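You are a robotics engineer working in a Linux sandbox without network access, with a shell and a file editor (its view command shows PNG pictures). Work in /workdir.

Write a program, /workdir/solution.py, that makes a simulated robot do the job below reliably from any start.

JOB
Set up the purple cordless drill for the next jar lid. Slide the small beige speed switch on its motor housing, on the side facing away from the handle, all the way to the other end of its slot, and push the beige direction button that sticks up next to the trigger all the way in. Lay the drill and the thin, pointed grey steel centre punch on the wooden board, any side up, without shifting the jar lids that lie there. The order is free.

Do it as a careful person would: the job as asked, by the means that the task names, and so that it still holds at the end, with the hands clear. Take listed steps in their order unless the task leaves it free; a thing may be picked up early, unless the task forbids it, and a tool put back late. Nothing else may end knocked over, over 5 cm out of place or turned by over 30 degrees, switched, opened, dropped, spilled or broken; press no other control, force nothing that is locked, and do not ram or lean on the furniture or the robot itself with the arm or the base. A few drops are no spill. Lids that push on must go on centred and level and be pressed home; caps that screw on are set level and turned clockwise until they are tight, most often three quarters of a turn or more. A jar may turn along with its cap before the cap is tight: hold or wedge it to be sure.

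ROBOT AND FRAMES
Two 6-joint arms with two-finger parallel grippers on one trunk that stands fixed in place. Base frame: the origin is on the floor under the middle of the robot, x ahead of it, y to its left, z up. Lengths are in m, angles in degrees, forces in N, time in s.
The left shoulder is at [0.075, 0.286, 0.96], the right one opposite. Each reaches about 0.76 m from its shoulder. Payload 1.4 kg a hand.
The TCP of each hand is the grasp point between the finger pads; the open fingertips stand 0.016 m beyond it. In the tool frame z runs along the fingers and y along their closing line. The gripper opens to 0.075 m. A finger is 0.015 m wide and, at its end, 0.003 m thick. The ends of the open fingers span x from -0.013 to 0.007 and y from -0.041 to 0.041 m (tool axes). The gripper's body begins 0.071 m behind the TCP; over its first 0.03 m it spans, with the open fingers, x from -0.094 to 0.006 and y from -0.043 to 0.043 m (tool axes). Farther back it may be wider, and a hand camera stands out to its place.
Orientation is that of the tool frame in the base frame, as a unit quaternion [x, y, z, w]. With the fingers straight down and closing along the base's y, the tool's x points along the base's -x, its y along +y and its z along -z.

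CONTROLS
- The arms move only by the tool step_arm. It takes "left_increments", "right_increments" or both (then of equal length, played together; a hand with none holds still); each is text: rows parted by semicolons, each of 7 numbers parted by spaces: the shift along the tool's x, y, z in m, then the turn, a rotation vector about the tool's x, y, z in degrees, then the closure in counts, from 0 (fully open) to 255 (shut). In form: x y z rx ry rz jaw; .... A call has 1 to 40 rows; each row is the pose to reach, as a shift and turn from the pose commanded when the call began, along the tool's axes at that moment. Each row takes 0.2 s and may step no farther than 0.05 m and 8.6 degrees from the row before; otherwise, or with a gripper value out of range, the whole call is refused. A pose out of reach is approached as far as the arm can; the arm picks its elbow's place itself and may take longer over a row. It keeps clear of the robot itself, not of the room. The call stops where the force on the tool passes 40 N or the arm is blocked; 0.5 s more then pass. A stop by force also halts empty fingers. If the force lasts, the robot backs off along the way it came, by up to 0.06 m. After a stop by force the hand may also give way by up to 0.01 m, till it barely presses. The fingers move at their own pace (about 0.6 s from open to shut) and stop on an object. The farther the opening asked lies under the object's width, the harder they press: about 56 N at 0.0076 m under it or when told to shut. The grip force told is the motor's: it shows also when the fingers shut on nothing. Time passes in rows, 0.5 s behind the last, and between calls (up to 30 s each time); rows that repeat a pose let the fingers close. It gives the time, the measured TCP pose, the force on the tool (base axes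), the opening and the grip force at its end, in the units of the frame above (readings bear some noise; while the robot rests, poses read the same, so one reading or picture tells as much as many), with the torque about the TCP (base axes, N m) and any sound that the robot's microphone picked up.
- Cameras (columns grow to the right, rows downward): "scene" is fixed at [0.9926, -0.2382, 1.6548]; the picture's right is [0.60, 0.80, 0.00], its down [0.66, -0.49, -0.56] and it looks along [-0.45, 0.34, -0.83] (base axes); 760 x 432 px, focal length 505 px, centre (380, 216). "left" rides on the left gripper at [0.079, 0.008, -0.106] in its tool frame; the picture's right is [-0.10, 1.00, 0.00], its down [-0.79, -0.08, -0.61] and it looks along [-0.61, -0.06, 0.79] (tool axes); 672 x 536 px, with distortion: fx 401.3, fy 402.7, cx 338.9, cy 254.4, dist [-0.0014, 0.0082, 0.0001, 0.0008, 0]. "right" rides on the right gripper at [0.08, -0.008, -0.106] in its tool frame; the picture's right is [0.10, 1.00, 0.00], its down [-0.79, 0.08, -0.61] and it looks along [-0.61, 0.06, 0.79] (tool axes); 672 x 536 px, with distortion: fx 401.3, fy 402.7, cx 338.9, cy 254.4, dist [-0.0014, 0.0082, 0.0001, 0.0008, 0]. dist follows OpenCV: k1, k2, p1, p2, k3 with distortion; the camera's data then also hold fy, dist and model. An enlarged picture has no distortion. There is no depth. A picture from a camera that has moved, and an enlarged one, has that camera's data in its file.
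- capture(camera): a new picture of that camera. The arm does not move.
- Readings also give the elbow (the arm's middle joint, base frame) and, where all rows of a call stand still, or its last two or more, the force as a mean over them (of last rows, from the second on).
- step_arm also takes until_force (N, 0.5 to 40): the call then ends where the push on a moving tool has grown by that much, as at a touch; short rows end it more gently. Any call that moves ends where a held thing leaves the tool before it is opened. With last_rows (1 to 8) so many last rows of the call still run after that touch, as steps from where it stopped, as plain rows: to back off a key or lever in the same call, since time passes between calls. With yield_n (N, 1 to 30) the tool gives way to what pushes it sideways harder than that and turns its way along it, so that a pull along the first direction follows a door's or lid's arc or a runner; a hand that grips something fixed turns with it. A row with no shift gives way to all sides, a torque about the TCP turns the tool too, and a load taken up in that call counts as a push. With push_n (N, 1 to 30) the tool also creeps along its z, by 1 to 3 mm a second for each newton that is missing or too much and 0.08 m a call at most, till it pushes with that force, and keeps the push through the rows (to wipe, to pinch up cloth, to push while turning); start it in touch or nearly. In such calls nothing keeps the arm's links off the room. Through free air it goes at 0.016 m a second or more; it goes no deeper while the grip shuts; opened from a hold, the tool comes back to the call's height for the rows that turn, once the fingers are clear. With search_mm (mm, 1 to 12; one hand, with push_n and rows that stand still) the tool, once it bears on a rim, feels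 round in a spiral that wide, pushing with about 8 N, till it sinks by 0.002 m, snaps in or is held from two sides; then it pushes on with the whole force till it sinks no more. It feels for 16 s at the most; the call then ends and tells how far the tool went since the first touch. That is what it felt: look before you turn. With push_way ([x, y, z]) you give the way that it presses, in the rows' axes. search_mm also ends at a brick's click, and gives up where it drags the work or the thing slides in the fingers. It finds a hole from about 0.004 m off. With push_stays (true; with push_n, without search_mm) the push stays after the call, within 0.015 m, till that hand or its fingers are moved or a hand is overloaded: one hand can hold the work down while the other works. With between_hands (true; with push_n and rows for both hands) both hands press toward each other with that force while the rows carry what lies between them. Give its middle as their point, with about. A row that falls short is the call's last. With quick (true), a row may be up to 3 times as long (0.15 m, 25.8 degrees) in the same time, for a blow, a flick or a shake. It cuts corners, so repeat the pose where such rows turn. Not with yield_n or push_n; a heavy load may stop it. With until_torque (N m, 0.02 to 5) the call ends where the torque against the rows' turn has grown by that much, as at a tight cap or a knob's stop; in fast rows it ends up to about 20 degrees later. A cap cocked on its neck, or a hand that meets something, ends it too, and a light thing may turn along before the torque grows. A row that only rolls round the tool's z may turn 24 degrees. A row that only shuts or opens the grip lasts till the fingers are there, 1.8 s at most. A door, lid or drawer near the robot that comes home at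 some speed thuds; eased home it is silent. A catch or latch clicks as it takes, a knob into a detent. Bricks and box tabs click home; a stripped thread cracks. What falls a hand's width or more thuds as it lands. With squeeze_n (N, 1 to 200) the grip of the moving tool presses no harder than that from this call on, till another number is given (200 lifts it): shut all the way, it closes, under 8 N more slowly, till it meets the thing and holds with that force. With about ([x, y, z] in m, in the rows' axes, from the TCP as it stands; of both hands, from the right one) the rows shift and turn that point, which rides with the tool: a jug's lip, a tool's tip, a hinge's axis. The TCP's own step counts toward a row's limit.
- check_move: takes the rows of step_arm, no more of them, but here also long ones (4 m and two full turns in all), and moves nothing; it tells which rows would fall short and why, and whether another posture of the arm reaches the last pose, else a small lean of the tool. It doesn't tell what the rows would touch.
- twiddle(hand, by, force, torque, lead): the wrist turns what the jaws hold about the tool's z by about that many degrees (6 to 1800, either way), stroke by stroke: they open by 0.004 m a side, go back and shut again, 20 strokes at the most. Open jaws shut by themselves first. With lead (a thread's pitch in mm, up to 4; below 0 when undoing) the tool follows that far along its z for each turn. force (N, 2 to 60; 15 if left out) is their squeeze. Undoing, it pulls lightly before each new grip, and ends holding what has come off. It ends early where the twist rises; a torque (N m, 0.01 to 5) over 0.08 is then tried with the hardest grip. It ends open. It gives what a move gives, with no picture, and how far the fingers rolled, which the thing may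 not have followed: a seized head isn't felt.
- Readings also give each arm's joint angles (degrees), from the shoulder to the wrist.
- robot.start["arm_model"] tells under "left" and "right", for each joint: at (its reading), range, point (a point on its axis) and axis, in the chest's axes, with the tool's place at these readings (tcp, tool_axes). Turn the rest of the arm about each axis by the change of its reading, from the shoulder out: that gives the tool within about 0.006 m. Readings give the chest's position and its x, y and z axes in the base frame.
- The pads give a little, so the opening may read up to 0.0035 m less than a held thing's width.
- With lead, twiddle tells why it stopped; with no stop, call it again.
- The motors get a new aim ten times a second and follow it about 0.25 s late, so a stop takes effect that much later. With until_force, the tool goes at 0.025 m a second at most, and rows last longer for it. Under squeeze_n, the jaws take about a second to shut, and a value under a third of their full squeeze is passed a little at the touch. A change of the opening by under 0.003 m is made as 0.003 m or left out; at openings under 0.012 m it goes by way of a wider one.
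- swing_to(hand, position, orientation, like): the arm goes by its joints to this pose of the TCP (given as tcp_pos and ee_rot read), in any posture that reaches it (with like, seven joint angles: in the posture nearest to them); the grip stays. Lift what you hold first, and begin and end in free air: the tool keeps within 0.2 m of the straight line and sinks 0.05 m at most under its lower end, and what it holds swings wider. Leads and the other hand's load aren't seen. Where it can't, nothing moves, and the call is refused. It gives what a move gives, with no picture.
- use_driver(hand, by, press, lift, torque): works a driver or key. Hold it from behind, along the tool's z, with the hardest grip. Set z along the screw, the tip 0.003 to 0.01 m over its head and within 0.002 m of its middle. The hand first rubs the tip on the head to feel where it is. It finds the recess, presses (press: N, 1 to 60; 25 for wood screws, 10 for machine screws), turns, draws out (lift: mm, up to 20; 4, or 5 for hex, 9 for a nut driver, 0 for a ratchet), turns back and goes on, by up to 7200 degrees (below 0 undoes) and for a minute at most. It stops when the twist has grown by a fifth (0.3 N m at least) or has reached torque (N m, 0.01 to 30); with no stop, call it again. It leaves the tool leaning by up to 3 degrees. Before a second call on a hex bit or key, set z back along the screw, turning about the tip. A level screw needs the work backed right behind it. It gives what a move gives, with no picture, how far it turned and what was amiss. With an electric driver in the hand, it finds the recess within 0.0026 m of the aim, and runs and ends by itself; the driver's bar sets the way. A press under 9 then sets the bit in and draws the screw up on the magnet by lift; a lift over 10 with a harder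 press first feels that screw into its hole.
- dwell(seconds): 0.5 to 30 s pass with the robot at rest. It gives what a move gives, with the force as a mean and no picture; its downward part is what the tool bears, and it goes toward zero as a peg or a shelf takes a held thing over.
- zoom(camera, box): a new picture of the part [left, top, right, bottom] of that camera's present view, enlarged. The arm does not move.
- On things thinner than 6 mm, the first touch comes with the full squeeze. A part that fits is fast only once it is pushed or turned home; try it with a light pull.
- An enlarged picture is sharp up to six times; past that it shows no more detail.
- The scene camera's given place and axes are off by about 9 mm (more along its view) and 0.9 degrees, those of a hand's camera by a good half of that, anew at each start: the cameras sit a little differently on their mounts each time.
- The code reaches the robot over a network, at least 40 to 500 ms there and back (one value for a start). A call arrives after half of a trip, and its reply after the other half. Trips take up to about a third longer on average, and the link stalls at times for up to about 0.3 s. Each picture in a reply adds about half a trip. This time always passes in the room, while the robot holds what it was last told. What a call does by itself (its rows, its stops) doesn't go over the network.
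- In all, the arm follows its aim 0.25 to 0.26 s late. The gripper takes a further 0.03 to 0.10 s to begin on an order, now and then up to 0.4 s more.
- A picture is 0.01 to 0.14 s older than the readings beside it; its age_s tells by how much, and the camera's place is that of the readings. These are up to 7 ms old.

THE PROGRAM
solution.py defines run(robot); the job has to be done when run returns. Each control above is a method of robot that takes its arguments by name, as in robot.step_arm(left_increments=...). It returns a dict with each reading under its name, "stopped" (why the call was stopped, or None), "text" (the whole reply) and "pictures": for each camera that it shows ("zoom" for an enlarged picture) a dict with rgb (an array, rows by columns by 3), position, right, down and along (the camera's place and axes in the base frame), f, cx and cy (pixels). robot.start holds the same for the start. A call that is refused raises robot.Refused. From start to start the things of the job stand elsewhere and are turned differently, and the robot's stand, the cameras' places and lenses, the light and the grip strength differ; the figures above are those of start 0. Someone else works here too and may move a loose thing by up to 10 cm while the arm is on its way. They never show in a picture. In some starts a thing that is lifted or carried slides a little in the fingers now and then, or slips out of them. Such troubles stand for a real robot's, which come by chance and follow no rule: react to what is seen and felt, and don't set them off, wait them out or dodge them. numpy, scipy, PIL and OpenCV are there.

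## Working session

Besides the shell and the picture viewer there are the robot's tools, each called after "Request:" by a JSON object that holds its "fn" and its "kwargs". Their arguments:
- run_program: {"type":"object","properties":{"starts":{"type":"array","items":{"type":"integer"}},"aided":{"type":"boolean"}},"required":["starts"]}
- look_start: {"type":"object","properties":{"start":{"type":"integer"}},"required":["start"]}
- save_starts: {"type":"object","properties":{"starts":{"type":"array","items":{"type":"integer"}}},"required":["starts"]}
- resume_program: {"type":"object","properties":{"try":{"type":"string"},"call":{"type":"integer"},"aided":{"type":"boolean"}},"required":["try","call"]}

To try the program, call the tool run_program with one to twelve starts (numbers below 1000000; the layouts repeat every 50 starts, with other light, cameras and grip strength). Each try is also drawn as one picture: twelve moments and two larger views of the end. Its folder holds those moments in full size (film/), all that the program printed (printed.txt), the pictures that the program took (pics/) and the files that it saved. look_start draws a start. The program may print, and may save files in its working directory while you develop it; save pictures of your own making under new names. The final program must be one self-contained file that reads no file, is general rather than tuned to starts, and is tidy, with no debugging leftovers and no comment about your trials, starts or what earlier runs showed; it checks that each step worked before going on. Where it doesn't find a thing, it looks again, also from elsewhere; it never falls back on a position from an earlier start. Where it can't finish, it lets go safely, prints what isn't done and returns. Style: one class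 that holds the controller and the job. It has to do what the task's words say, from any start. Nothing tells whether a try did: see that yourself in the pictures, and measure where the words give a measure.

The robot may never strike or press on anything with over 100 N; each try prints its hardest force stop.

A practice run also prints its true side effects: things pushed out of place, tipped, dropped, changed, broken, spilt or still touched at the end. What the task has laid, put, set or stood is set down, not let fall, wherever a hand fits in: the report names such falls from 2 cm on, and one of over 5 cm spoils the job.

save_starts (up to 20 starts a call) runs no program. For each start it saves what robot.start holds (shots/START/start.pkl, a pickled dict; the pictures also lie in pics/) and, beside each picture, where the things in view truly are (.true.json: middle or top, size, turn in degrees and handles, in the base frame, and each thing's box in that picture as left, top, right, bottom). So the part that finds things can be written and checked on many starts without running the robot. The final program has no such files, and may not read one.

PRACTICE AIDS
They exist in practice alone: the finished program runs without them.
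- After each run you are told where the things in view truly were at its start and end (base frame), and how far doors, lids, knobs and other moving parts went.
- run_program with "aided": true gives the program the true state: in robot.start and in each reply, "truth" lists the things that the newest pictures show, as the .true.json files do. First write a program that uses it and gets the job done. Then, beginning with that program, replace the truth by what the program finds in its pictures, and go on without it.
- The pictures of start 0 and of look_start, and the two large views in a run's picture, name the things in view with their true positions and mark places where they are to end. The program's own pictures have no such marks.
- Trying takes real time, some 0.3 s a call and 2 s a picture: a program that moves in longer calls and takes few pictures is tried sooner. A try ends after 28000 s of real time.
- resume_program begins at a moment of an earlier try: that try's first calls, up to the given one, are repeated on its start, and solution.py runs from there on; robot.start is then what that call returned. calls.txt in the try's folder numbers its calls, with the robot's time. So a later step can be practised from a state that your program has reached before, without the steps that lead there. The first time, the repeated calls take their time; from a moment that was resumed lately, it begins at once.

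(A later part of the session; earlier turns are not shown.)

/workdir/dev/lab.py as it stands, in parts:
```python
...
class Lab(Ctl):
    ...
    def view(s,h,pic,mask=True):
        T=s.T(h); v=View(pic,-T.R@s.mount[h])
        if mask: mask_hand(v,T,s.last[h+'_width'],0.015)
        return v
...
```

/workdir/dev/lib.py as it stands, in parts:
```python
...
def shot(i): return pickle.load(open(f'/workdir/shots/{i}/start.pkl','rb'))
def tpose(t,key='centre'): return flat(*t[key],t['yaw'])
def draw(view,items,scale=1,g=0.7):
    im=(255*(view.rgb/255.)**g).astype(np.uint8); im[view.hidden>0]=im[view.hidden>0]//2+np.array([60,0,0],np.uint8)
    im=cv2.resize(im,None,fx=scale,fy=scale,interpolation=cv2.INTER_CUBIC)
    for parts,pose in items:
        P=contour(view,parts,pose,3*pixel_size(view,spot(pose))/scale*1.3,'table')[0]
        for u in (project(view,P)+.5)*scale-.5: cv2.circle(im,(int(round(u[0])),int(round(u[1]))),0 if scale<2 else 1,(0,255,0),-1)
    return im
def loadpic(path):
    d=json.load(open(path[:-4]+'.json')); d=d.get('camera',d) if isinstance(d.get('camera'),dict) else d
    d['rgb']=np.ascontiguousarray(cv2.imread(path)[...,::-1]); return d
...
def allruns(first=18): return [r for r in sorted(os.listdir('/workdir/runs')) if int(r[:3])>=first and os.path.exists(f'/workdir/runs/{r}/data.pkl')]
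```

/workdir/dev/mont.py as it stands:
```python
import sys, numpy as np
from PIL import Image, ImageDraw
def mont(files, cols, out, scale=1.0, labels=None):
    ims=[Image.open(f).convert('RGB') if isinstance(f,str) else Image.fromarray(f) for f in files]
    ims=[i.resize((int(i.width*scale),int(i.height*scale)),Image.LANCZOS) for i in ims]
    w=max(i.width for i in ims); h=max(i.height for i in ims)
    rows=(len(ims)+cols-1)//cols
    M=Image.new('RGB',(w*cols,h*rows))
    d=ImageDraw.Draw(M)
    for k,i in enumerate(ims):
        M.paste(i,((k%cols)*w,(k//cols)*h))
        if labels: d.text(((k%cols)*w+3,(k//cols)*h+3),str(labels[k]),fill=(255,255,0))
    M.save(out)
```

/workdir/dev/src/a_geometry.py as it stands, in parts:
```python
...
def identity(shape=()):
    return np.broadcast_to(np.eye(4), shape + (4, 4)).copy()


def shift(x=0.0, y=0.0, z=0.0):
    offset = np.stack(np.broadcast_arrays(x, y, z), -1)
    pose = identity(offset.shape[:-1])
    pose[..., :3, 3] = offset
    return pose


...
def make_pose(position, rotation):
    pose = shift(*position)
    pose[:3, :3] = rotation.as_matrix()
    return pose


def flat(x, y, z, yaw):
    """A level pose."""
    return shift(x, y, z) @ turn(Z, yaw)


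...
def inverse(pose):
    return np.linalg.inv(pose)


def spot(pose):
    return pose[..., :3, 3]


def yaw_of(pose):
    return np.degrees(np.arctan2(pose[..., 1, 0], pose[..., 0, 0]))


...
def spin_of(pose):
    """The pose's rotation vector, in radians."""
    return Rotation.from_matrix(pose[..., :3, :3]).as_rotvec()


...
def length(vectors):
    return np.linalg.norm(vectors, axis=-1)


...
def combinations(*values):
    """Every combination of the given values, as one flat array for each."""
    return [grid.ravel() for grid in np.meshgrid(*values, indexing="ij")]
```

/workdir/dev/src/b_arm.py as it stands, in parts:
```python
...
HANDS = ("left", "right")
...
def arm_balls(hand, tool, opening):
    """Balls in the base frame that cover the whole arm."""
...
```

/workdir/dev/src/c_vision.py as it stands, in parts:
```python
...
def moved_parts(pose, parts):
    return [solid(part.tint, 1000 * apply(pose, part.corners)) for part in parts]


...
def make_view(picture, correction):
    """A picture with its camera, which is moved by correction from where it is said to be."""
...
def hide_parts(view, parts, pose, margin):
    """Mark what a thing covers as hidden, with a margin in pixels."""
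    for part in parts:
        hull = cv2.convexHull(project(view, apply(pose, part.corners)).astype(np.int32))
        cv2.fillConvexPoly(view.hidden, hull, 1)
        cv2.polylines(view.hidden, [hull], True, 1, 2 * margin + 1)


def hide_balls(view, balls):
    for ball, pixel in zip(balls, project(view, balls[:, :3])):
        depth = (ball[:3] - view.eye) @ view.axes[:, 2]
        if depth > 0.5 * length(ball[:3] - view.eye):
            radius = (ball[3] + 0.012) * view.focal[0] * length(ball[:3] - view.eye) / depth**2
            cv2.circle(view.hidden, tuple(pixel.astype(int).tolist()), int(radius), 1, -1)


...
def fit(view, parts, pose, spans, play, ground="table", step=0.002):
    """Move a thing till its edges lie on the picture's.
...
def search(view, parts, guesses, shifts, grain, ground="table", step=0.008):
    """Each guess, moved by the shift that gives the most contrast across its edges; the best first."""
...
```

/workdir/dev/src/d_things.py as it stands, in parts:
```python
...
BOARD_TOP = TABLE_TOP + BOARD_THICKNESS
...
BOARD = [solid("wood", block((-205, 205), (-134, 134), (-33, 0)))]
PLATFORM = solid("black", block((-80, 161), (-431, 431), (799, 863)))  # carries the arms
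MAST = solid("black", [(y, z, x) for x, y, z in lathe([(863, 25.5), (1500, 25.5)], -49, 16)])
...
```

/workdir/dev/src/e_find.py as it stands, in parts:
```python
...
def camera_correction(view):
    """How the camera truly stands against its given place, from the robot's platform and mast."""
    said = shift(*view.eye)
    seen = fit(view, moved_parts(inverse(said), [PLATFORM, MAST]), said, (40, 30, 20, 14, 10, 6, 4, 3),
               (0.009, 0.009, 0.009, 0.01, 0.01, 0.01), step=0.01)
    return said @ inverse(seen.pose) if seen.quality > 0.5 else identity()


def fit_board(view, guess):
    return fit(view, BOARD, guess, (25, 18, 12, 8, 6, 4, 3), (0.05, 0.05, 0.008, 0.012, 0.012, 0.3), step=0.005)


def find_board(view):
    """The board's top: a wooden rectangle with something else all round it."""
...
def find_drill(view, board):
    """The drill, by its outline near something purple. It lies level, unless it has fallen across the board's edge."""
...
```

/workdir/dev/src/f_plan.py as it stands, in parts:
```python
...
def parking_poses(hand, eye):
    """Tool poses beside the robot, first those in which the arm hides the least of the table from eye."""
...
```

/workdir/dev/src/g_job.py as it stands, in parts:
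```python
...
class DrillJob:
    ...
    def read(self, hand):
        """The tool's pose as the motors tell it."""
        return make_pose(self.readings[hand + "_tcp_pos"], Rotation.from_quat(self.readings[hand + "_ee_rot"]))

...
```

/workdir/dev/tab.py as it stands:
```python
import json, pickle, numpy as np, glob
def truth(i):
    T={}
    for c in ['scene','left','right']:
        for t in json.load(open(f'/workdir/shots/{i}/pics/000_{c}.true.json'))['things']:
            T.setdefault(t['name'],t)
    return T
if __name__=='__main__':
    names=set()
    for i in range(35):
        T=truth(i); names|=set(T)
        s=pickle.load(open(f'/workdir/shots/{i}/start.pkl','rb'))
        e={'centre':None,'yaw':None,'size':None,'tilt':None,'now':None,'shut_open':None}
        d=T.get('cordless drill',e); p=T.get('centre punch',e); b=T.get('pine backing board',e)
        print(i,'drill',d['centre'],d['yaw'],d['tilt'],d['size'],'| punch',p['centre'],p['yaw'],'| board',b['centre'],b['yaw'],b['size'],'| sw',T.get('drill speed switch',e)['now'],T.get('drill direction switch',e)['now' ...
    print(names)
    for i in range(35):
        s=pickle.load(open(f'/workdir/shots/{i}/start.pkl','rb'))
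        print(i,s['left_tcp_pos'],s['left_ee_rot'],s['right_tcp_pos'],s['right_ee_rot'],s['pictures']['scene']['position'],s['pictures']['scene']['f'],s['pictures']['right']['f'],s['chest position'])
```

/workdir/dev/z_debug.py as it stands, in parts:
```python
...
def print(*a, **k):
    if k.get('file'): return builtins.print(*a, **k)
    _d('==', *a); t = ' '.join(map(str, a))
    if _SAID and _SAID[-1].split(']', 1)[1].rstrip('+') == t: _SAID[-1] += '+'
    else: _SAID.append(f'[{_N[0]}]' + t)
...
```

View /workdir/runs/031_start555308/pics/000_scene.png

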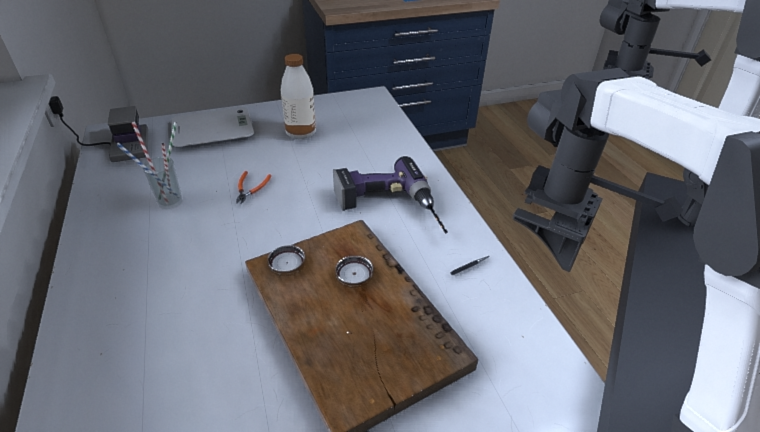

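```bash
cd /workdir/dev; cat > t63.py <<'E'
from lib import *
import sys
run='031_start555308'
F=sorted([f for f in glob.glob(f'/workdir/runs/{run}/pics/*scene.png')],key=lambda f:int(os.path.basename(f).split('_')[0]))
print(F[:5])
p=loadpic(F[1]); v0=make_view(p,identity())
said=shift(*v0.eye)
seen = fit(v0, moved_parts(inverse(said), [PLATFORM, MAST]), said, (40, 30, 20, 14, 10, 6, 4, 3),(0.009, 0.009, 0.009, 0.01, 0.01, 0.01), step=0.01)
print('corr q',seen.quality,seen.seen,spot(seen.pose-said),np.degrees(spin_of(seen.pose)))
C=camera_correction(v0)
ims=[]
for c in (identity(),C):
    v=make_view(p,c)
    g=flat(.597,.179,.793,146)
    f=fit_board(v,g); print(f.quality,f.seen,spot(f.pose),np.degrees(spin_of(f.pose)))
    ims.append(draw(v,[(BOARD,f.pose),([PLATFORM,MAST],identity())],2))
cv2.imwrite('../view/t63.png',np.vstack(ims)[...,::-1])
E
python3 t63.py; grep -h -A1 "capture scene" ../runs/03[01]_*/detail.txt | grep "board q" | awk '{print $3}' | sort | uniq -c | head -60
```

```text
['/workdir/runs/031_start555308/pics/000_scene.png', '/workdir/runs/031_start555308/pics/007_scene.png', '/workdir/runs/031_start555308/pics/008_scene.png', '/workdir/runs/031_start555308/pics/014_scene.png', '/workdir/runs/031_start555308/pics/061_scene.png']
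corr q 0.48936170212765956 0.27246376811594203 [ 0.004  0.    -0.001] [-0.001 -0.21  -0.398]
0.5300751879699248 0.9366197183098591 [0.601 0.173 0.784] [  0.587  -0.459 145.584]
0.5300751879699248 0.9366197183098591 [0.601 0.173 0.784] [  0.587  -0.459 145.584]
      1 0.41
      1 0.45
      2 0.48
      1 0.50
      3 0.51
      4 0.52
      2 0.53
      5 0.55
      1 0.56
      1 0.57
      3 0.58
      3 0.59
      1 0.60
      1 0.61
      1 0.65
      2 0.69
      2 0.70
      1 0.72
      1 0.73
      2 0.74
      4 0.75
      3 0.76
      2 0.77
      3 0.79
      1 0.81
      4 0.82
     15 0.83
      6 0.84
     10 0.85
     14 0.86
     13 0.87
     19 0.88
     25 0.89
     22 0.90
     15 0.91
     14 0.92
     10 0.93
      5 0.94
      2 0.95
      1 0.96
```

View /workdir/view/t63.png

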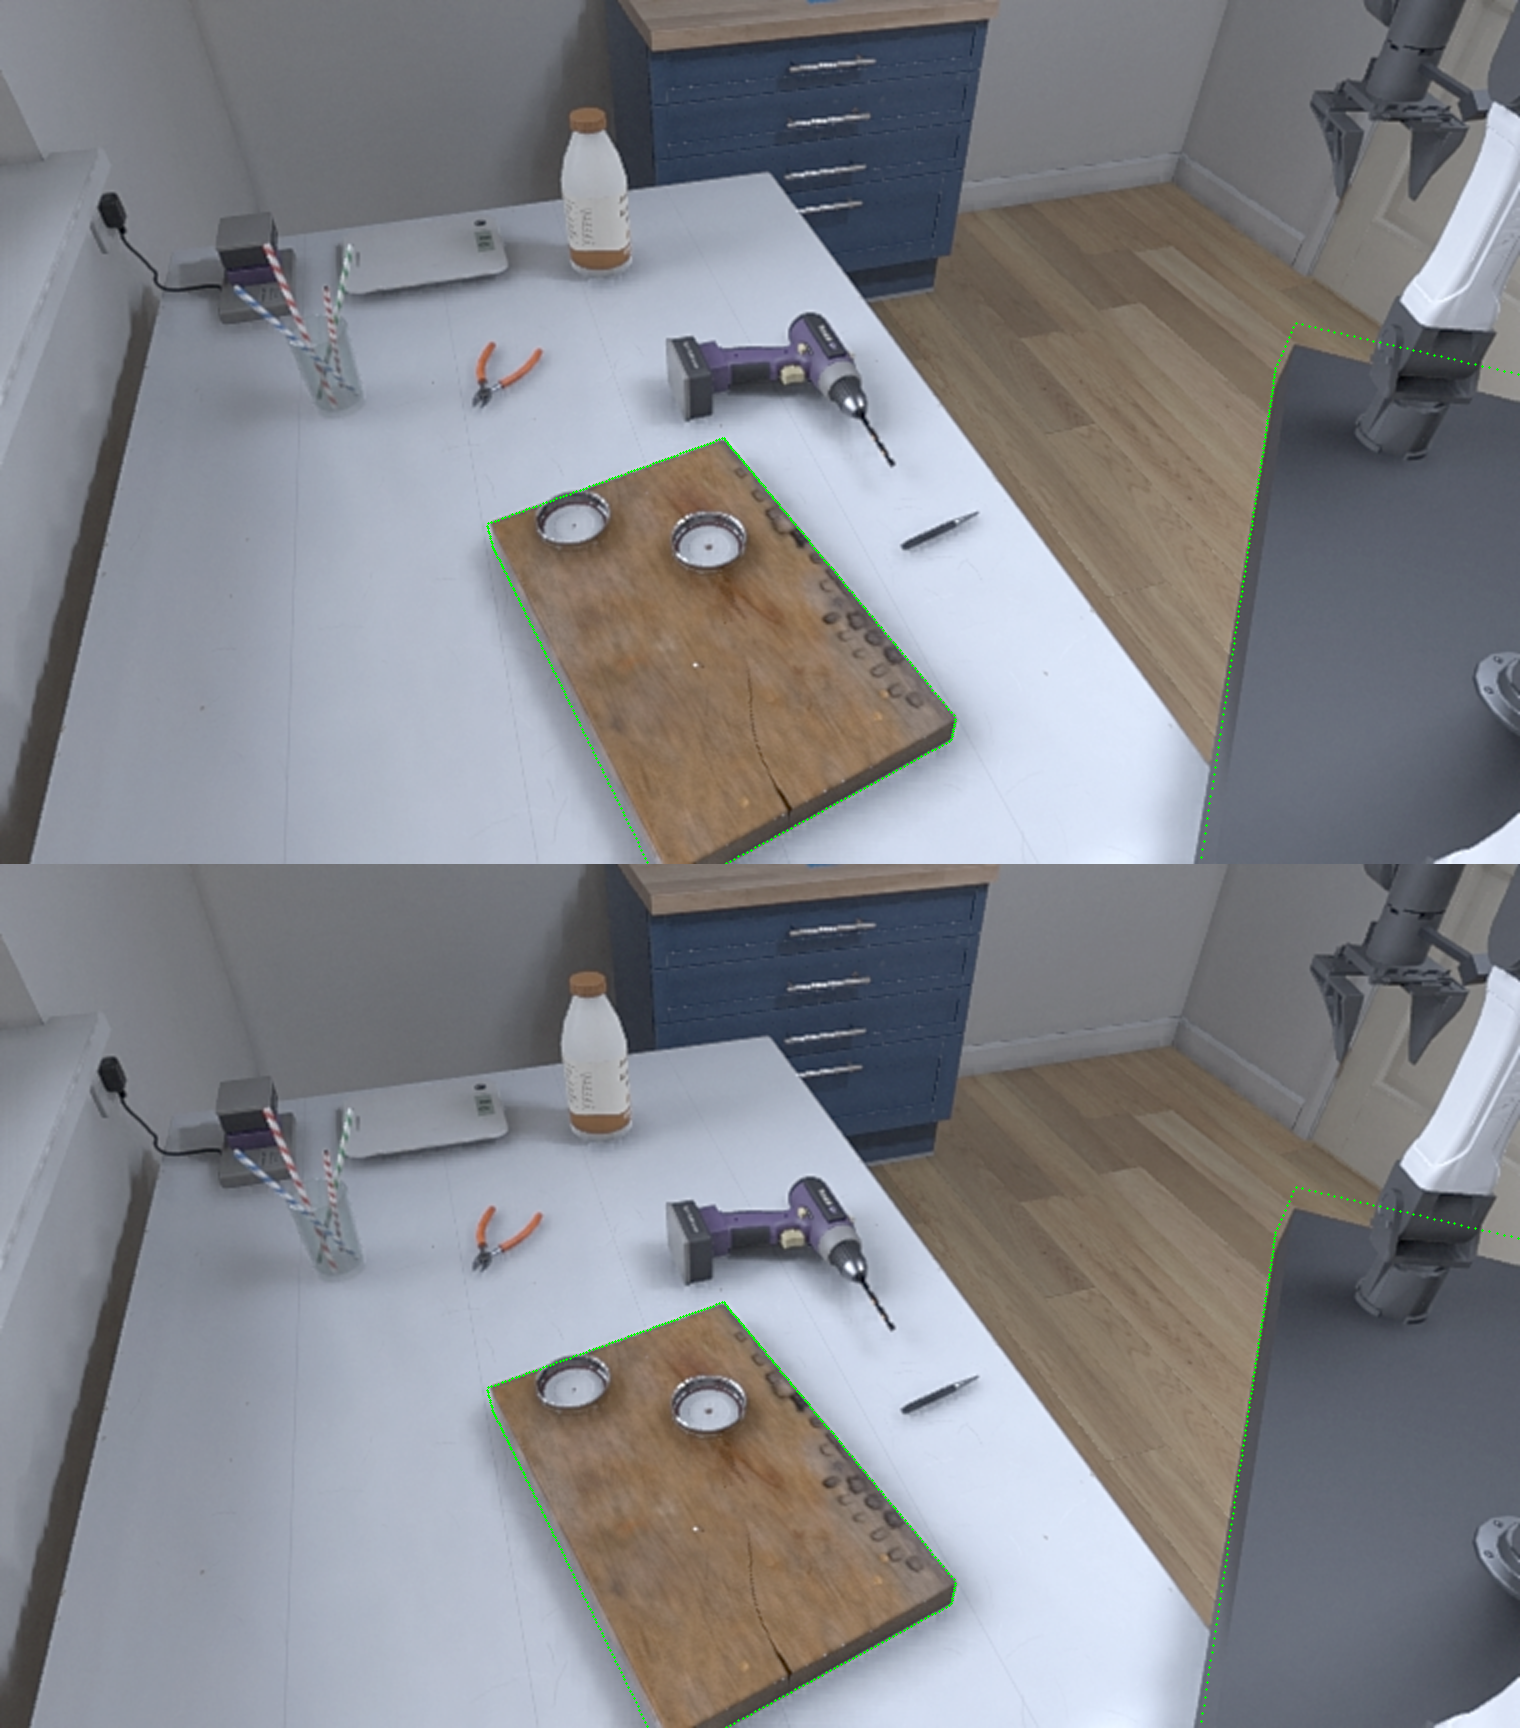

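Request:
{"fn": "save_starts", "kwargs": {"starts": [100,101,102,103,104,105,106,107,108,109,110,111,112,113,114,115,116,117,118,119]}}

```text
shots/100: start.pkl, pics/000_scene.true.json, pics/000_right.true.json, pics/000_left.true.json
shots/101: start.pkl, pics/000_scene.true.json, pics/000_right.true.json, pics/000_left.true.json
shots/102: start.pkl, pics/000_scene.true.json, pics/000_right.true.json, pics/000_left.true.json
shots/103: start.pkl, pics/000_scene.true.json, pics/000_right.true.json, pics/000_left.true.json
shots/104: start.pkl, pics/000_scene.true.json, pics/000_right.true.json, pics/000_left.true.json
shots/105: start.pkl, pics/000_scene.true.json, pics/000_right.true.json, pics/000_left.true.json
shots/106: start.pkl, pics/000_scene.true.json, pics/000_right.true.json, pics/000_left.true.json
shots/107: start.pkl, pics/000_scene.true.json, pics/000_right.true.json, pics/000_left.true.json
shots/108: start.pkl, pics/000_scene.true.json, pics/000_right.true.json, pics/000_left.true.json
shots/109: start.pkl, pics/000_scene.true.json, pics/000_right.true.json, pics/000_left.true.json
shots/110: start.pkl, pics/000_scene.true.json, pics/000_right.true.json, pics/000_left.true.json
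shots/111: start.pkl, pics/000_scene.true.json, pics/000_right.true.json, pics/000_left.true.json
shots/112: start.pkl, pics/000_scene.true.json, pics/000_right.true.json, pics/000_left.true.json
shots/113: start.pkl, pics/000_scene.true.json, pics/000_right.true.json, pics/000_left.true.json
shots/114: start.pkl, pics/000_scene.true.json, pics/000_right.true.json, pics/000_left.true.json
shots/115: start.pkl, pics/000_scene.true.json, pics/000_right.true.json, pics/000_left.true.json
shots/116: start.pkl, pics/000_scene.true.json, pics/000_right.true.json, pics/000_left.true.json
shots/117: start.pkl, pics/000_scene.true.json, pics/000_right.true.json, pics/000_left.true.json
shots/118: start.pkl, pics/000_scene.true.json, pics/000_right.true.json, pics/000_left.true.json
shots/119: start.pkl, pics/000_scene.true.json, pics/000_right.true.json, pics/000_left.true.json
```

```bash
cd /workdir/dev; cat t14.py; cat tab.py; cat ed.py; python3 audit.py 31
```

```text
from lib import *
import sys
def hide(v,c,m): hide_parts(v,[SimpleNamespace(corners=c)],identity(),m)
def sview(s):
    pic=s['pictures']['scene']
    def mk(C):
        v=make_view(pic,C)
        for h in HANDS: hide_balls(v,arm_balls(h,make_pose(s[h+'_tcp_pos'],Rotation.from_quat(s[h+'_ee_rot'])),0.075))
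        return v
    v=mk(camera_correction(mk(identity())))
    for p in (PLATFORM,MAST): hide(v,p.corners,3)
    return v
def wrap(a,m=360): return (a+m/2)%m-m/2
if __name__=='__main__':
  for i in map(int,sys.argv[1:]):
    s=shot(i); T=truth(i); v=sview(s); t0=time.time()
    B=find_board(v); t1=time.time(); D=find_drill(v,B); t2=time.time()
    out=[i]
    b=T['pine backing board']
    out+=['B',None if B is None else (round(1000*length(spot(B)[:2]-b['centre'][:2])),round(wrap(yaw_of(B)-b['yaw'],180)))]
    d=T.get('cordless drill')
    out+=['D',None if D is None else (round(1000*length(spot(D)-d['centre'])),round(wrap(yaw_of(D)-d['yaw'])))]
    if D is not None:
        for p in DRILL: hide(v,apply(D,p.corners),3)
    if B is not None:
        L=apply(flat(*b['centre'][:2],0.793,b['yaw']),[[.065,-.041,0],[.157,.063,0]])
        out+=['L',[round(1000*length(L-l).min()) for l in find_lids(v,B)]]
    G=punch_guesses(v,B); p=T.get('centre punch')
    e=[round(1000*length(spot(g)-p['centre'])) for g in G] if p else []
    out+=['P',len(G),[(k,x) for k,x in enumerate(e) if x<50] if p else 'unseen',round(t1-t0,1),round(t2-t1,1),round(time.time()-t2,1)]
    print(*out,flush=True)
import json, pickle, numpy as np, glob
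def truth(i):
    T={}
    for c in ['scene','left','right']:
        for t in json.load(open(f'/workdir/shots/{i}/pics/000_{c}.true.json'))['things']:
            T.setdefault(t['name'],t)
    return T
if __name__=='__main__':
    names=set()
    for i in range(35):
        T=truth(i); names|=set(T)
        s=pickle.load(open(f'/workdir/shots/{i}/start.pkl','rb'))
        e={'centre':None,'yaw':None,'size':None,'tilt':None,'now':None,'shut_open':None}
        d=T.get('cordless drill',e); p=T.get('centre punch',e); b=T.get('pine backing board',e)
        print(i,'drill',d['centre'],d['yaw'],d['tilt'],d['size'],'| punch',p['centre'],p['yaw'],'| board',b['centre'],b['yaw'],b['size'],'| sw',T.get('drill speed switch',e)['now'],T.get('drill direction switch',e)['now'])
    print(names)
    for i in range(35):
        s=pickle.load(open(f'/workdir/shots/{i}/start.pkl','rb'))
        print(i,s['left_tcp_pos'],s['left_ee_rot'],s['right_tcp_pos'],s['right_ee_rot'],s['pictures']['scene']['position'],s['pictures']['scene']['f'],s['pictures']['right']['f'],s['chest position'])
def sub(f,a,b,n=1):
    f='/workdir/dev/'+f; s=open(f).read(); assert s.count(a)>=1,(f,a)
    if n==1: assert s.count(a)==1,(f,a,s.count(a))
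    open(f,'w').write(s.replace(a,b))
def cut(f,a,b,new):
    f='/workdir/dev/'+f; s=open(f).read(); i=s.index(a); j=s.index(b,i); open(f,'w').write(s[:i]+new+s[j:])
G='src/g_job.py'; P='src/f_plan.py'; F='src/e_find.py'; V='src/c_vision.py'; A='src/b_arm.py'; D='src/d_things.py'; Z='z_debug.py'
31/11504 zone 78 68 z 826 90 798 feet 47 41 gaps 48 41 28 moved [0, 0, 0] bt
31/133403 zone 74 54 z 826 90 798 feet 44 91 gaps 57 39 52 moved [0, 0, 0] bt
31/227988 zone 29 103 z 826 90 798 feet 21 95 gaps 30 41 36 moved [0, 0, 0] bt
31/305991 zone 52 59 z 826 90 798 feet 23 42 gaps 84 31 43 moved [0, 0, 0] bt
31/438682 zone 68 30 z 826 90 798 feet 24 16 gaps 55 36 35 moved [0, 0, 0] bt
31/555308 zone 45 95 z 826 90 798 feet 36 81 gaps 40 37 0 moved [0, 0, 0] bt
31/612626 zone 47 77 z 826 90 798 feet 21 58 gaps 16 31 4 moved [0, 0, 0] bt
31/759573 zone 49 29 z 827 91 798 feet 11 40 gaps 14 14 24 moved [0, 0, 0] bt
31/760751 zone 62 92 z 826 90 798 feet 44 72 gaps 67 44 29 moved [0, 0, 0] bt
31/824769 zone 57 59 z 826 90 798 feet 24 55 gaps 69 77 39 moved [0, 0, 0] bt
```

Request:
{"fn": "save_starts", "kwargs": {"starts": [120,121,122,123,124,125,126,127,128,129,130,131,132,133,134,135,136,137,138,139]}}

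```text
shots/120: start.pkl, pics/000_scene.true.json, pics/000_right.true.json, pics/000_left.true.json
shots/121: start.pkl, pics/000_scene.true.json, pics/000_right.true.json, pics/000_left.true.json
shots/122: start.pkl, pics/000_scene.true.json, pics/000_right.true.json, pics/000_left.true.json
shots/123: start.pkl, pics/000_scene.true.json, pics/000_right.true.json, pics/000_left.true.json
shots/124: start.pkl, pics/000_scene.true.json, pics/000_right.true.json, pics/000_left.true.json
shots/125: start.pkl, pics/000_scene.true.json, pics/000_right.true.json, pics/000_left.true.json
shots/126: start.pkl, pics/000_scene.true.json, pics/000_right.true.json, pics/000_left.true.json
shots/127: start.pkl, pics/000_scene.true.json, pics/000_right.true.json, pics/000_left.true.json
shots/128: start.pkl, pics/000_scene.true.json, pics/000_right.true.json, pics/000_left.true.json
shots/129: start.pkl, pics/000_scene.true.json, pics/000_right.true.json, pics/000_left.true.json
shots/130: start.pkl, pics/000_scene.true.json, pics/000_right.true.json, pics/000_left.true.json
shots/131: start.pkl, pics/000_scene.true.json, pics/000_right.true.json, pics/000_left.true.json
shots/132: start.pkl, pics/000_scene.true.json, pics/000_right.true.json, pics/000_left.true.json
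shots/133: start.pkl, pics/000_scene.true.json, pics/000_right.true.json, pics/000_left.true.json
shots/134: start.pkl, pics/000_scene.true.json, pics/000_right.true.json, pics/000_left.true.json
shots/135: start.pkl, pics/000_scene.true.json, pics/000_right.true.json, pics/000_left.true.json
shots/136: start.pkl, pics/000_scene.true.json, pics/000_right.true.json, pics/000_left.true.json
shots/137: start.pkl, pics/000_scene.true.json, pics/000_right.true.json, pics/000_left.true.json
shots/138: start.pkl, pics/000_scene.true.json, pics/000_right.true.json, pics/000_left.true.json
shots/139: start.pkl, pics/000_scene.true.json, pics/000_right.true.json, pics/000_left.true.json
```

Request:
{"fn": "save_starts", "kwargs": {"starts": [140,141,142,143,144,145,146,147,148,149,150,151,152,153,154,155,156,157,158,159]}}

```text
shots/140: start.pkl, pics/000_scene.true.json, pics/000_right.true.json, pics/000_left.true.json
shots/141: start.pkl, pics/000_scene.true.json, pics/000_right.true.json, pics/000_left.true.json
shots/142: start.pkl, pics/000_scene.true.json, pics/000_right.true.json, pics/000_left.true.json
shots/143: start.pkl, pics/000_scene.true.json, pics/000_right.true.json, pics/000_left.true.json
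shots/144: start.pkl, pics/000_scene.true.json, pics/000_right.true.json, pics/000_left.true.json
shots/145: start.pkl, pics/000_scene.true.json, pics/000_right.true.json, pics/000_left.true.json
shots/146: start.pkl, pics/000_scene.true.json, pics/000_right.true.json, pics/000_left.true.json
shots/147: start.pkl, pics/000_scene.true.json, pics/000_right.true.json, pics/000_left.true.json
shots/148: start.pkl, pics/000_scene.true.json, pics/000_right.true.json, pics/000_left.true.json
shots/149: start.pkl, pics/000_scene.true.json, pics/000_right.true.json, pics/000_left.true.json
shots/150: start.pkl, pics/000_scene.true.json, pics/000_right.true.json, pics/000_left.true.json
shots/151: start.pkl, pics/000_scene.true.json, pics/000_right.true.json, pics/000_left.true.json
shots/152: start.pkl, pics/000_scene.true.json, pics/000_right.true.json, pics/000_left.true.json
shots/153: start.pkl, pics/000_scene.true.json, pics/000_right.true.json, pics/000_left.true.json
shots/154: start.pkl, pics/000_scene.true.json, pics/000_right.true.json, pics/000_left.true.json
shots/155: start.pkl, pics/000_scene.true.json, pics/000_right.true.json, pics/000_left.true.json
shots/156: start.pkl, pics/000_scene.true.json, pics/000_right.true.json, pics/000_left.true.json
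shots/157: start.pkl, pics/000_scene.true.json, pics/000_right.true.json, pics/000_left.true.json
shots/158: start.pkl, pics/000_scene.true.json, pics/000_right.true.json, pics/000_left.true.json
shots/159: start.pkl, pics/000_scene.true.json, pics/000_right.true.json, pics/000_left.true.json
```

Request:
{"fn": "save_starts", "kwargs": {"starts": [160,161,162,163,164,165,166,167,168,169,170,171,172,173,174,175,176,177,178,179]}}

```text
shots/160: start.pkl, pics/000_scene.true.json, pics/000_right.true.json, pics/000_left.true.json
shots/161: start.pkl, pics/000_scene.true.json, pics/000_right.true.json, pics/000_left.true.json
shots/162: start.pkl, pics/000_scene.true.json, pics/000_right.true.json, pics/000_left.true.json
shots/163: start.pkl, pics/000_scene.true.json, pics/000_right.true.json, pics/000_left.true.json
shots/164: start.pkl, pics/000_scene.true.json, pics/000_right.true.json, pics/000_left.true.json
shots/165: start.pkl, pics/000_scene.true.json, pics/000_right.true.json, pics/000_left.true.json
shots/166: start.pkl, pics/000_scene.true.json, pics/000_right.true.json, pics/000_left.true.json
shots/167: start.pkl, pics/000_scene.true.json, pics/000_right.true.json, pics/000_left.true.json
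shots/168: start.pkl, pics/000_scene.true.json, pics/000_right.true.json, pics/000_left.true.json
shots/169: start.pkl, pics/000_scene.true.json, pics/000_right.true.json, pics/000_left.true.json
shots/170: start.pkl, pics/000_scene.true.json, pics/000_right.true.json, pics/000_left.true.json
shots/171: start.pkl, pics/000_scene.true.json, pics/000_right.true.json, pics/000_left.true.json
shots/172: start.pkl, pics/000_scene.true.json, pics/000_right.true.json, pics/000_left.true.json
shots/173: start.pkl, pics/000_scene.true.json, pics/000_right.true.json, pics/000_left.true.json
shots/174: start.pkl, pics/000_scene.true.json, pics/000_right.true.json, pics/000_left.true.json
shots/175: start.pkl, pics/000_scene.true.json, pics/000_right.true.json, pics/000_left.true.json
shots/176: start.pkl, pics/000_scene.true.json, pics/000_right.true.json, pics/000_left.true.json
shots/177: start.pkl, pics/000_scene.true.json, pics/000_right.true.json, pics/000_left.true.json
shots/178: start.pkl, pics/000_scene.true.json, pics/000_right.true.json, pics/000_left.true.json
shots/179: start.pkl, pics/000_scene.true.json, pics/000_right.true.json, pics/000_left.true.json
```

Request:
{"fn": "save_starts", "kwargs": {"starts": [180,181,182,183,184,185,186,187,188,189,190,191,192,193,194,195,196,197,198,199]}}

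```text
shots/180: start.pkl, pics/000_scene.true.json, pics/000_right.true.json, pics/000_left.true.json
shots/181: start.pkl, pics/000_scene.true.json, pics/000_right.true.json, pics/000_left.true.json
shots/182: start.pkl, pics/000_scene.true.json, pics/000_right.true.json, pics/000_left.true.json
shots/183: start.pkl, pics/000_scene.true.json, pics/000_right.true.json, pics/000_left.true.json
shots/184: start.pkl, pics/000_scene.true.json, pics/000_right.true.json, pics/000_left.true.json
shots/185: start.pkl, pics/000_scene.true.json, pics/000_right.true.json, pics/000_left.true.json
shots/186: start.pkl, pics/000_scene.true.json, pics/000_right.true.json, pics/000_left.true.json
shots/187: start.pkl, pics/000_scene.true.json, pics/000_right.true.json, pics/000_left.true.json
shots/188: start.pkl, pics/000_scene.true.json, pics/000_right.true.json, pics/000_left.true.json
shots/189: start.pkl, pics/000_scene.true.json, pics/000_right.true.json, pics/000_left.true.json
shots/190: start.pkl, pics/000_scene.true.json, pics/000_right.true.json, pics/000_left.true.json
shots/191: start.pkl, pics/000_scene.true.json, pics/000_right.true.json, pics/000_left.true.json
shots/192: start.pkl, pics/000_scene.true.json, pics/000_right.true.json, pics/000_left.true.json
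shots/193: start.pkl, pics/000_scene.true.json, pics/000_right.true.json, pics/000_left.true.json
shots/194: start.pkl, pics/000_scene.true.json, pics/000_right.true.json, pics/000_left.true.json
shots/195: start.pkl, pics/000_scene.true.json, pics/000_right.true.json, pics/000_left.true.json
shots/196: start.pkl, pics/000_scene.true.json, pics/000_right.true.json, pics/000_left.true.json
shots/197: start.pkl, pics/000_scene.true.json, pics/000_right.true.json, pics/000_left.true.json
shots/198: start.pkl, pics/000_scene.true.json, pics/000_right.true.json, pics/000_left.true.json
shots/199: start.pkl, pics/000_scene.true.json, pics/000_right.true.json, pics/000_left.true.json
```

```bash
cd /workdir; head -c 1500 shots/100/pics/000_scene.true.json
```

```text
{"time_s": 0.0, "things": [{"name": "drill speed switch", "centre": [0.598, -0.213, 0.793], "moves": "slides", "axis": [0.71, -0.71, 0.0], "now": 0.0, "shut_open": [0.0, 0.009], "box": [422, 372, 428, 386]}, {"name": "drill direction switch", "centre": [0.647, -0.176, 0.797], "moves": "slides", "axis": [0.0, 0.0, 1.0], "now": 0.004, "shut_open": [-0.004, 0.004], "box": [461, 358, 468, 367]}, {"name": "cordless drill", "centre": [0.672, -0.16, 0.793], "size": [0.137, 0.066, 0.178], "yaw": 135.0, "tilt": 90, "foot_top_z": [0.76, 0.826], "box": [415, 338, 550, 426]}, {"name": "backing board", "top": [0.687, 0.273, 0.793], "size": [0.26, 0.22], "yaw": 162.0}, {"name": "centre punch", "centre": [0.333, -0.016, 0.765], "size": [0.102, 0.01, 0.011], "yaw": 155.0, "tilt": 0, "foot_top_z": [0.76, 0.771], "box": [317, 251, 350, 279]}, {"name": "pine backing board", "centre": [0.639, 0.288, 0.776], "size": [0.41, 0.268, 0.033], "yaw": 162.0, "tilt": 0, "foot_top_z": [0.76, 0.793], "box": [413, 150, 650, 296]}, {"name": "screw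 band", "centre": [0.47, 0.276, 0.801], "size": [0.072, 0.072, 0.016], "yaw": -123.0, "tilt": 180, "foot_top_z": [0.793, 0.808], "box": [435, 176, 468, 200]}, {"name": "pilot-holed jar lid", "centre": [0.47, 0.276, 0.796], "size": [0.068, 0.068, 0.004], "yaw": -123.0, "tilt": 180, "foot_top_z": [0.794, 0.798], "box": [436, 181, 466, 194]}, {"name": "chalk marker", "centre": [0.354, 0.398, 0.768], "size": [0.015, 0.015, 0.124], "yaw": -41.0, "tilt": 90, "foot_top_z":
```

```bash
cd /workdir/dev; cat > t64.py <<'E'
import os; os.environ['OMP_NUM_THREADS']=os.environ['OPENBLAS_NUM_THREADS']='1'
from lib import *
import lib,sys
from multiprocessing import Pool
cv2.setNumThreads(1)
def wrap(a,m=360): return (a+m/2)%m-m/2
def cases():
    out=[('s',i) for i in sorted(map(int,os.listdir('/workdir/shots')))]
    return out+[('r',r) for r in allruns(25) if 'D=(' in open(f'/workdir/runs/{r}/detail.txt').read()]
def load(c):
    """picture, arm balls, true board, drill, punch"""
    if c[0]=='s':
        s=shot(c[1]); T=truth(c[1])
        balls=[arm_balls(h,make_pose(s[h+'_tcp_pos'],Rotation.from_quat(s[h+'_ee_rot'])),0.075) for h in HANDS]
        return s['pictures']['scene'],balls,*[tpose(T[n]) if n in T else None for n in ('pine backing board','cordless drill','centre punch')]
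    F=sorted(glob.glob(f'/workdir/runs/{c[1]}/pics/*scene.png'),key=lambda f:int(os.path.basename(f).split('_')[0]))
    p=loadpic(F[1]); l=[l for l in open(f'/workdir/runs/{c[1]}/detail.txt') if 'capture scene' in l][0]
    def get(k):
        m=re.search(k+r'=\(\[(.*?)\], (.*?),',l); return flat(*np.array(eval(m[1]))/1000,float(m[2])) if m else None
    balls=[arm_balls(h,parking_poses(h,np.array(p['position']))[0],0.075) for h in HANDS]
    return p,balls,get('B'),get('D'),get('P')
def mk(p,balls,C=None):
    v=make_view(p,identity() if C is None else C)
    for b in balls: hide_balls(v,b)
    if C is not None: hide_parts(v,[PLATFORM,MAST],identity(),3)
    return v
Q=[]
_fit=lib.fit
def fit_(v,parts,*a,**k):
    r=_fit(v,parts,*a,**k); Q.append((len(parts),r.quality,r.seen)); return r
lib.fit=fit_
def one(c):
    p,balls,B,D,P=load(c); Q.clear()
    C=lib.camera_correction(mk(p,balls)); qc=max(Q,key=lambda q:q[1]); Q.clear()
    v=mk(p,balls,C); b=lib.find_board(v); qb=max(Q,key=lambda q:q[1]) if Q else (0,0,0); Q.clear()
    d=lib.find_drill(v,b); qd=max(Q,key=lambda q:q[1]) if Q else (0,0,0)
    e=lambda a,t,m:(np.nan,np.nan) if a is None or t is None else (1000*length(spot(a-t)[:2]),wrap(yaw_of(a)-yaw_of(t),m))
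    return c,qc[1],qc[2],qb[1],qb[2],*e(b,B,180),qd[1],qd[2],*e(d,D,360),np.degrees(length(spin_of(C)))
if __name__=='__main__':
    R=Pool(2).map(one,cases(),4); pickle.dump(R,open(sys.argv[1],'wb'))
    A=np.array([r[1:] for r in R]); print(len(R))
    for n,col in zip('qc seenc qb seenb eb yb qd seend ed yd spin'.split(),A.T): print(n,np.nanpercentile(np.abs(col),[0,2,10,50,90,98,100]),np.isnan(col).sum())
    for r in R:
        if r[1]<0.55 or r[3]<0.65 or not r[5]<18 or not r[9]<20: print(r[0],np.array(r[1:]).round(2))
E
time python3 t64.py /tmp/b0.pkl
```

```text
202
qc [0.318 0.539 0.679 0.802 0.865 0.919 0.963] 0
seenc [0.039 0.105 0.249 0.529 0.674 0.737 0.755] 0
qb [0.556 0.726 0.821 0.886 0.923 0.949 0.958] 0
seenb [0.585 0.715 1.    1.    1.    1.    1.   ] 0
eb [ 0.579  1.639  3.169  6.054  9.83  18.543 47.02 ] 0
yb [0.003 0.014 0.04  0.231 0.571 0.882 1.185] 0
qd [0.631 0.653 0.683 0.738 0.793 0.822 0.83 ] 0
seend [0.836 0.907 0.981 1.    1.    1.    1.   ] 0
ed [ 0.339  2.124  3.739  6.2    9.264 20.365 41.462] 0
yd [0.004 0.013 0.041 0.171 0.435 0.718 1.253] 0
spin [0.    0.08  0.208 0.578 1.065 1.187 1.41 ] 0
('s', 32) [ 0.54  0.11  0.87  1.   10.97 -0.52  0.71  1.   16.17 -1.25  0.28]
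('s', 104) [ 0.96  0.08  0.91  1.   15.22  0.08  0.68  0.89 26.36 -0.32  0.21]
('s', 117) [ 0.52  0.25  0.67  1.   19.83  0.75  0.66  1.   41.46  0.12  0.2 ]
('s', 155) [ 0.63  0.18  0.73  1.   26.51  0.14  0.73  0.9  17.12 -0.06  0.64]
('s', 185) [ 0.32  0.37  0.8   1.   47.02  0.26  0.65  0.96 26.45  0.3   0.  ]
('s', 197) [ 0.66  0.29  0.9   1.   18.31 -0.4   0.79  1.   13.35 -0.4   0.37]
('s', 198) [0.72 0.46 0.57 1.   9.5  0.01 0.79 1.   8.28 0.1  0.33]
('r', '030_start140565') [ 0.57  0.63  0.92  1.   18.55  0.44  0.74  1.   14.61 -0.49  0.99]
('r', '030_start607855') [ 0.48  0.37  0.82  1.   36.17 -1.19  0.76  1.   32.05 -0.95  0.  ]
('r', '031_start555308') [ 0.52  0.24  0.56  0.94  9.73 -0.99  0.63  1.   20.39 -0.83  0.44]
real	3m40.454s
user	6m45.967s
sys	0m4.802s
```

```bash
cd /workdir/dev; cat > t65.py <<'E'
from t64 import *
def corr(view):
    said = shift(*view.eye)
    parts=moved_parts(inverse(said), [PLATFORM, MAST])
    across,down=combinations((0,-1.3,1.3),(0,-1.3,1.3))
    starts=[make_pose(view.eye,Rotation.from_rotvec(view.axes@np.radians([a,b,0]))) for a,b in zip(across,down)]
    out=[fit(view,parts,s,(30, 20, 14, 10, 6, 4, 3),(0.009, 0.009, 0.009, 0.012, 0.012, 0.012),'table',0.01) for s in starts]
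    return [(o.quality,o.seen,said@inverse(o.pose)) for o in out]
bad=[('s',32),('s',104),('s',117),('s',155),('s',185),('s',197),('s',198),('r','030_start140565'),('r','030_start607855'),('r','031_start555308')]
if __name__=='__main__':
  ims=[]
  for c in bad:
    p,balls,B,D,P=load(c); R=corr(mk(p,balls)); q,s,C=max(R,key=lambda r:r[0])
    v=mk(p,balls,C); Q.clear(); b=find_board(v); qb=max(q[1] for q in Q); d=find_drill(v,b)
    print(c,np.round([r[0] for r in R],2),round(s,2),'qb',round(qb,2),None if b is None else (spot(b-B)[:2]*1000).round(),(spot(d-D)[:2]*1000).round(),np.degrees(spin_of(C)).round(1))
    v=mk(p,balls); v2=make_view(p,C); v2.hidden=v.hidden
    ims.append(draw(v2,[([PLATFORM,MAST],identity()),(BOARD,flat(*spot(B)[:2],BOARD_TOP,yaw_of(B)))]))
  ims=[cv2.resize(i,(760,432)) for i in ims]
  cv2.imwrite('../view/t65.png',np.vstack([np.hstack(ims[i:i+2]) for i in range(0,10,2)])[...,::-1])
E
time python3 t65.py
```

```text
('s', 32) [0.5  0.31 0.54 0.33 0.25 0.12 0.46 0.35 0.57] 0.12 qb 0.89 [-12.  18.] [-22.  31.] [1.6 0.2 0.7]
('s', 104) [1.   0.93 0.   0.89 0.89 0.   0.85 0.81 0.8 ] 0.08 qb 0.92 [-15.   2.] [-20.  18.] [-0.   0.2 -0.2]
('s', 117) [0.41 0.04 0.43 0.54 0.57 0.54 0.77 0.04 0.7 ] 0.29 qb 0.58 [0. 9.] [2. 5.] [ 1.4 -0.2 -0.3]
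('s', 155) [0.62 0.54 0.   0.   0.32 0.   0.61 0.56 0.03] 0.18 qb 0.75 [-18. -19.] [-15.  -8.] [ 0.4  0.5 -0.3]
('s', 185) [0.59 0.34 0.29 0.56 0.58 0.63 0.29 0.14 0.29] 0.38 qb 0.86 [-7. -4.] [-6. -1.] [ 1.2  0.7 -0.4]
('s', 197) [0.68 0.34 0.55 0.54 0.33 0.18 0.69 0.32 0.68] 0.3 qb 0.89 [-4. -0.] [-5.  0.] [-0.9  0.5  0.4]
('s', 198) [0.72 0.78 0.66 0.73 0.76 0.31 0.7  0.34 0.41] 0.45 qb 0.82 [-2. -0.] [-6. -2.] [ 0.4 -0.4 -0.6]
('r', '030_start140565') [0.67 0.25 0.69 0.52 0.35 0.4  0.43 0.34 0.62] 0.64 qb 0.9 [-5.  0.] [-5. -0.] [-0.4  1.1  0.2]
('r', '030_start607855') [0.45 0.47 0.75 0.47 0.43 0.77 0.3  0.28 0.45] 0.34 qb 0.87 [-3. -0.] [-4.  0.] [-1.1  0.9  1.1]
('r', '031_start555308') [0.5  0.62 0.57 0.59 0.17 0.05 0.57 0.53 0.58] 0.25 qb 0.74 [ -8. -14.] [ -7. -13.] [-0.7  0.7  0.5]
real	0m23.636s
user	0m22.126s
sys	0m0.472s
```

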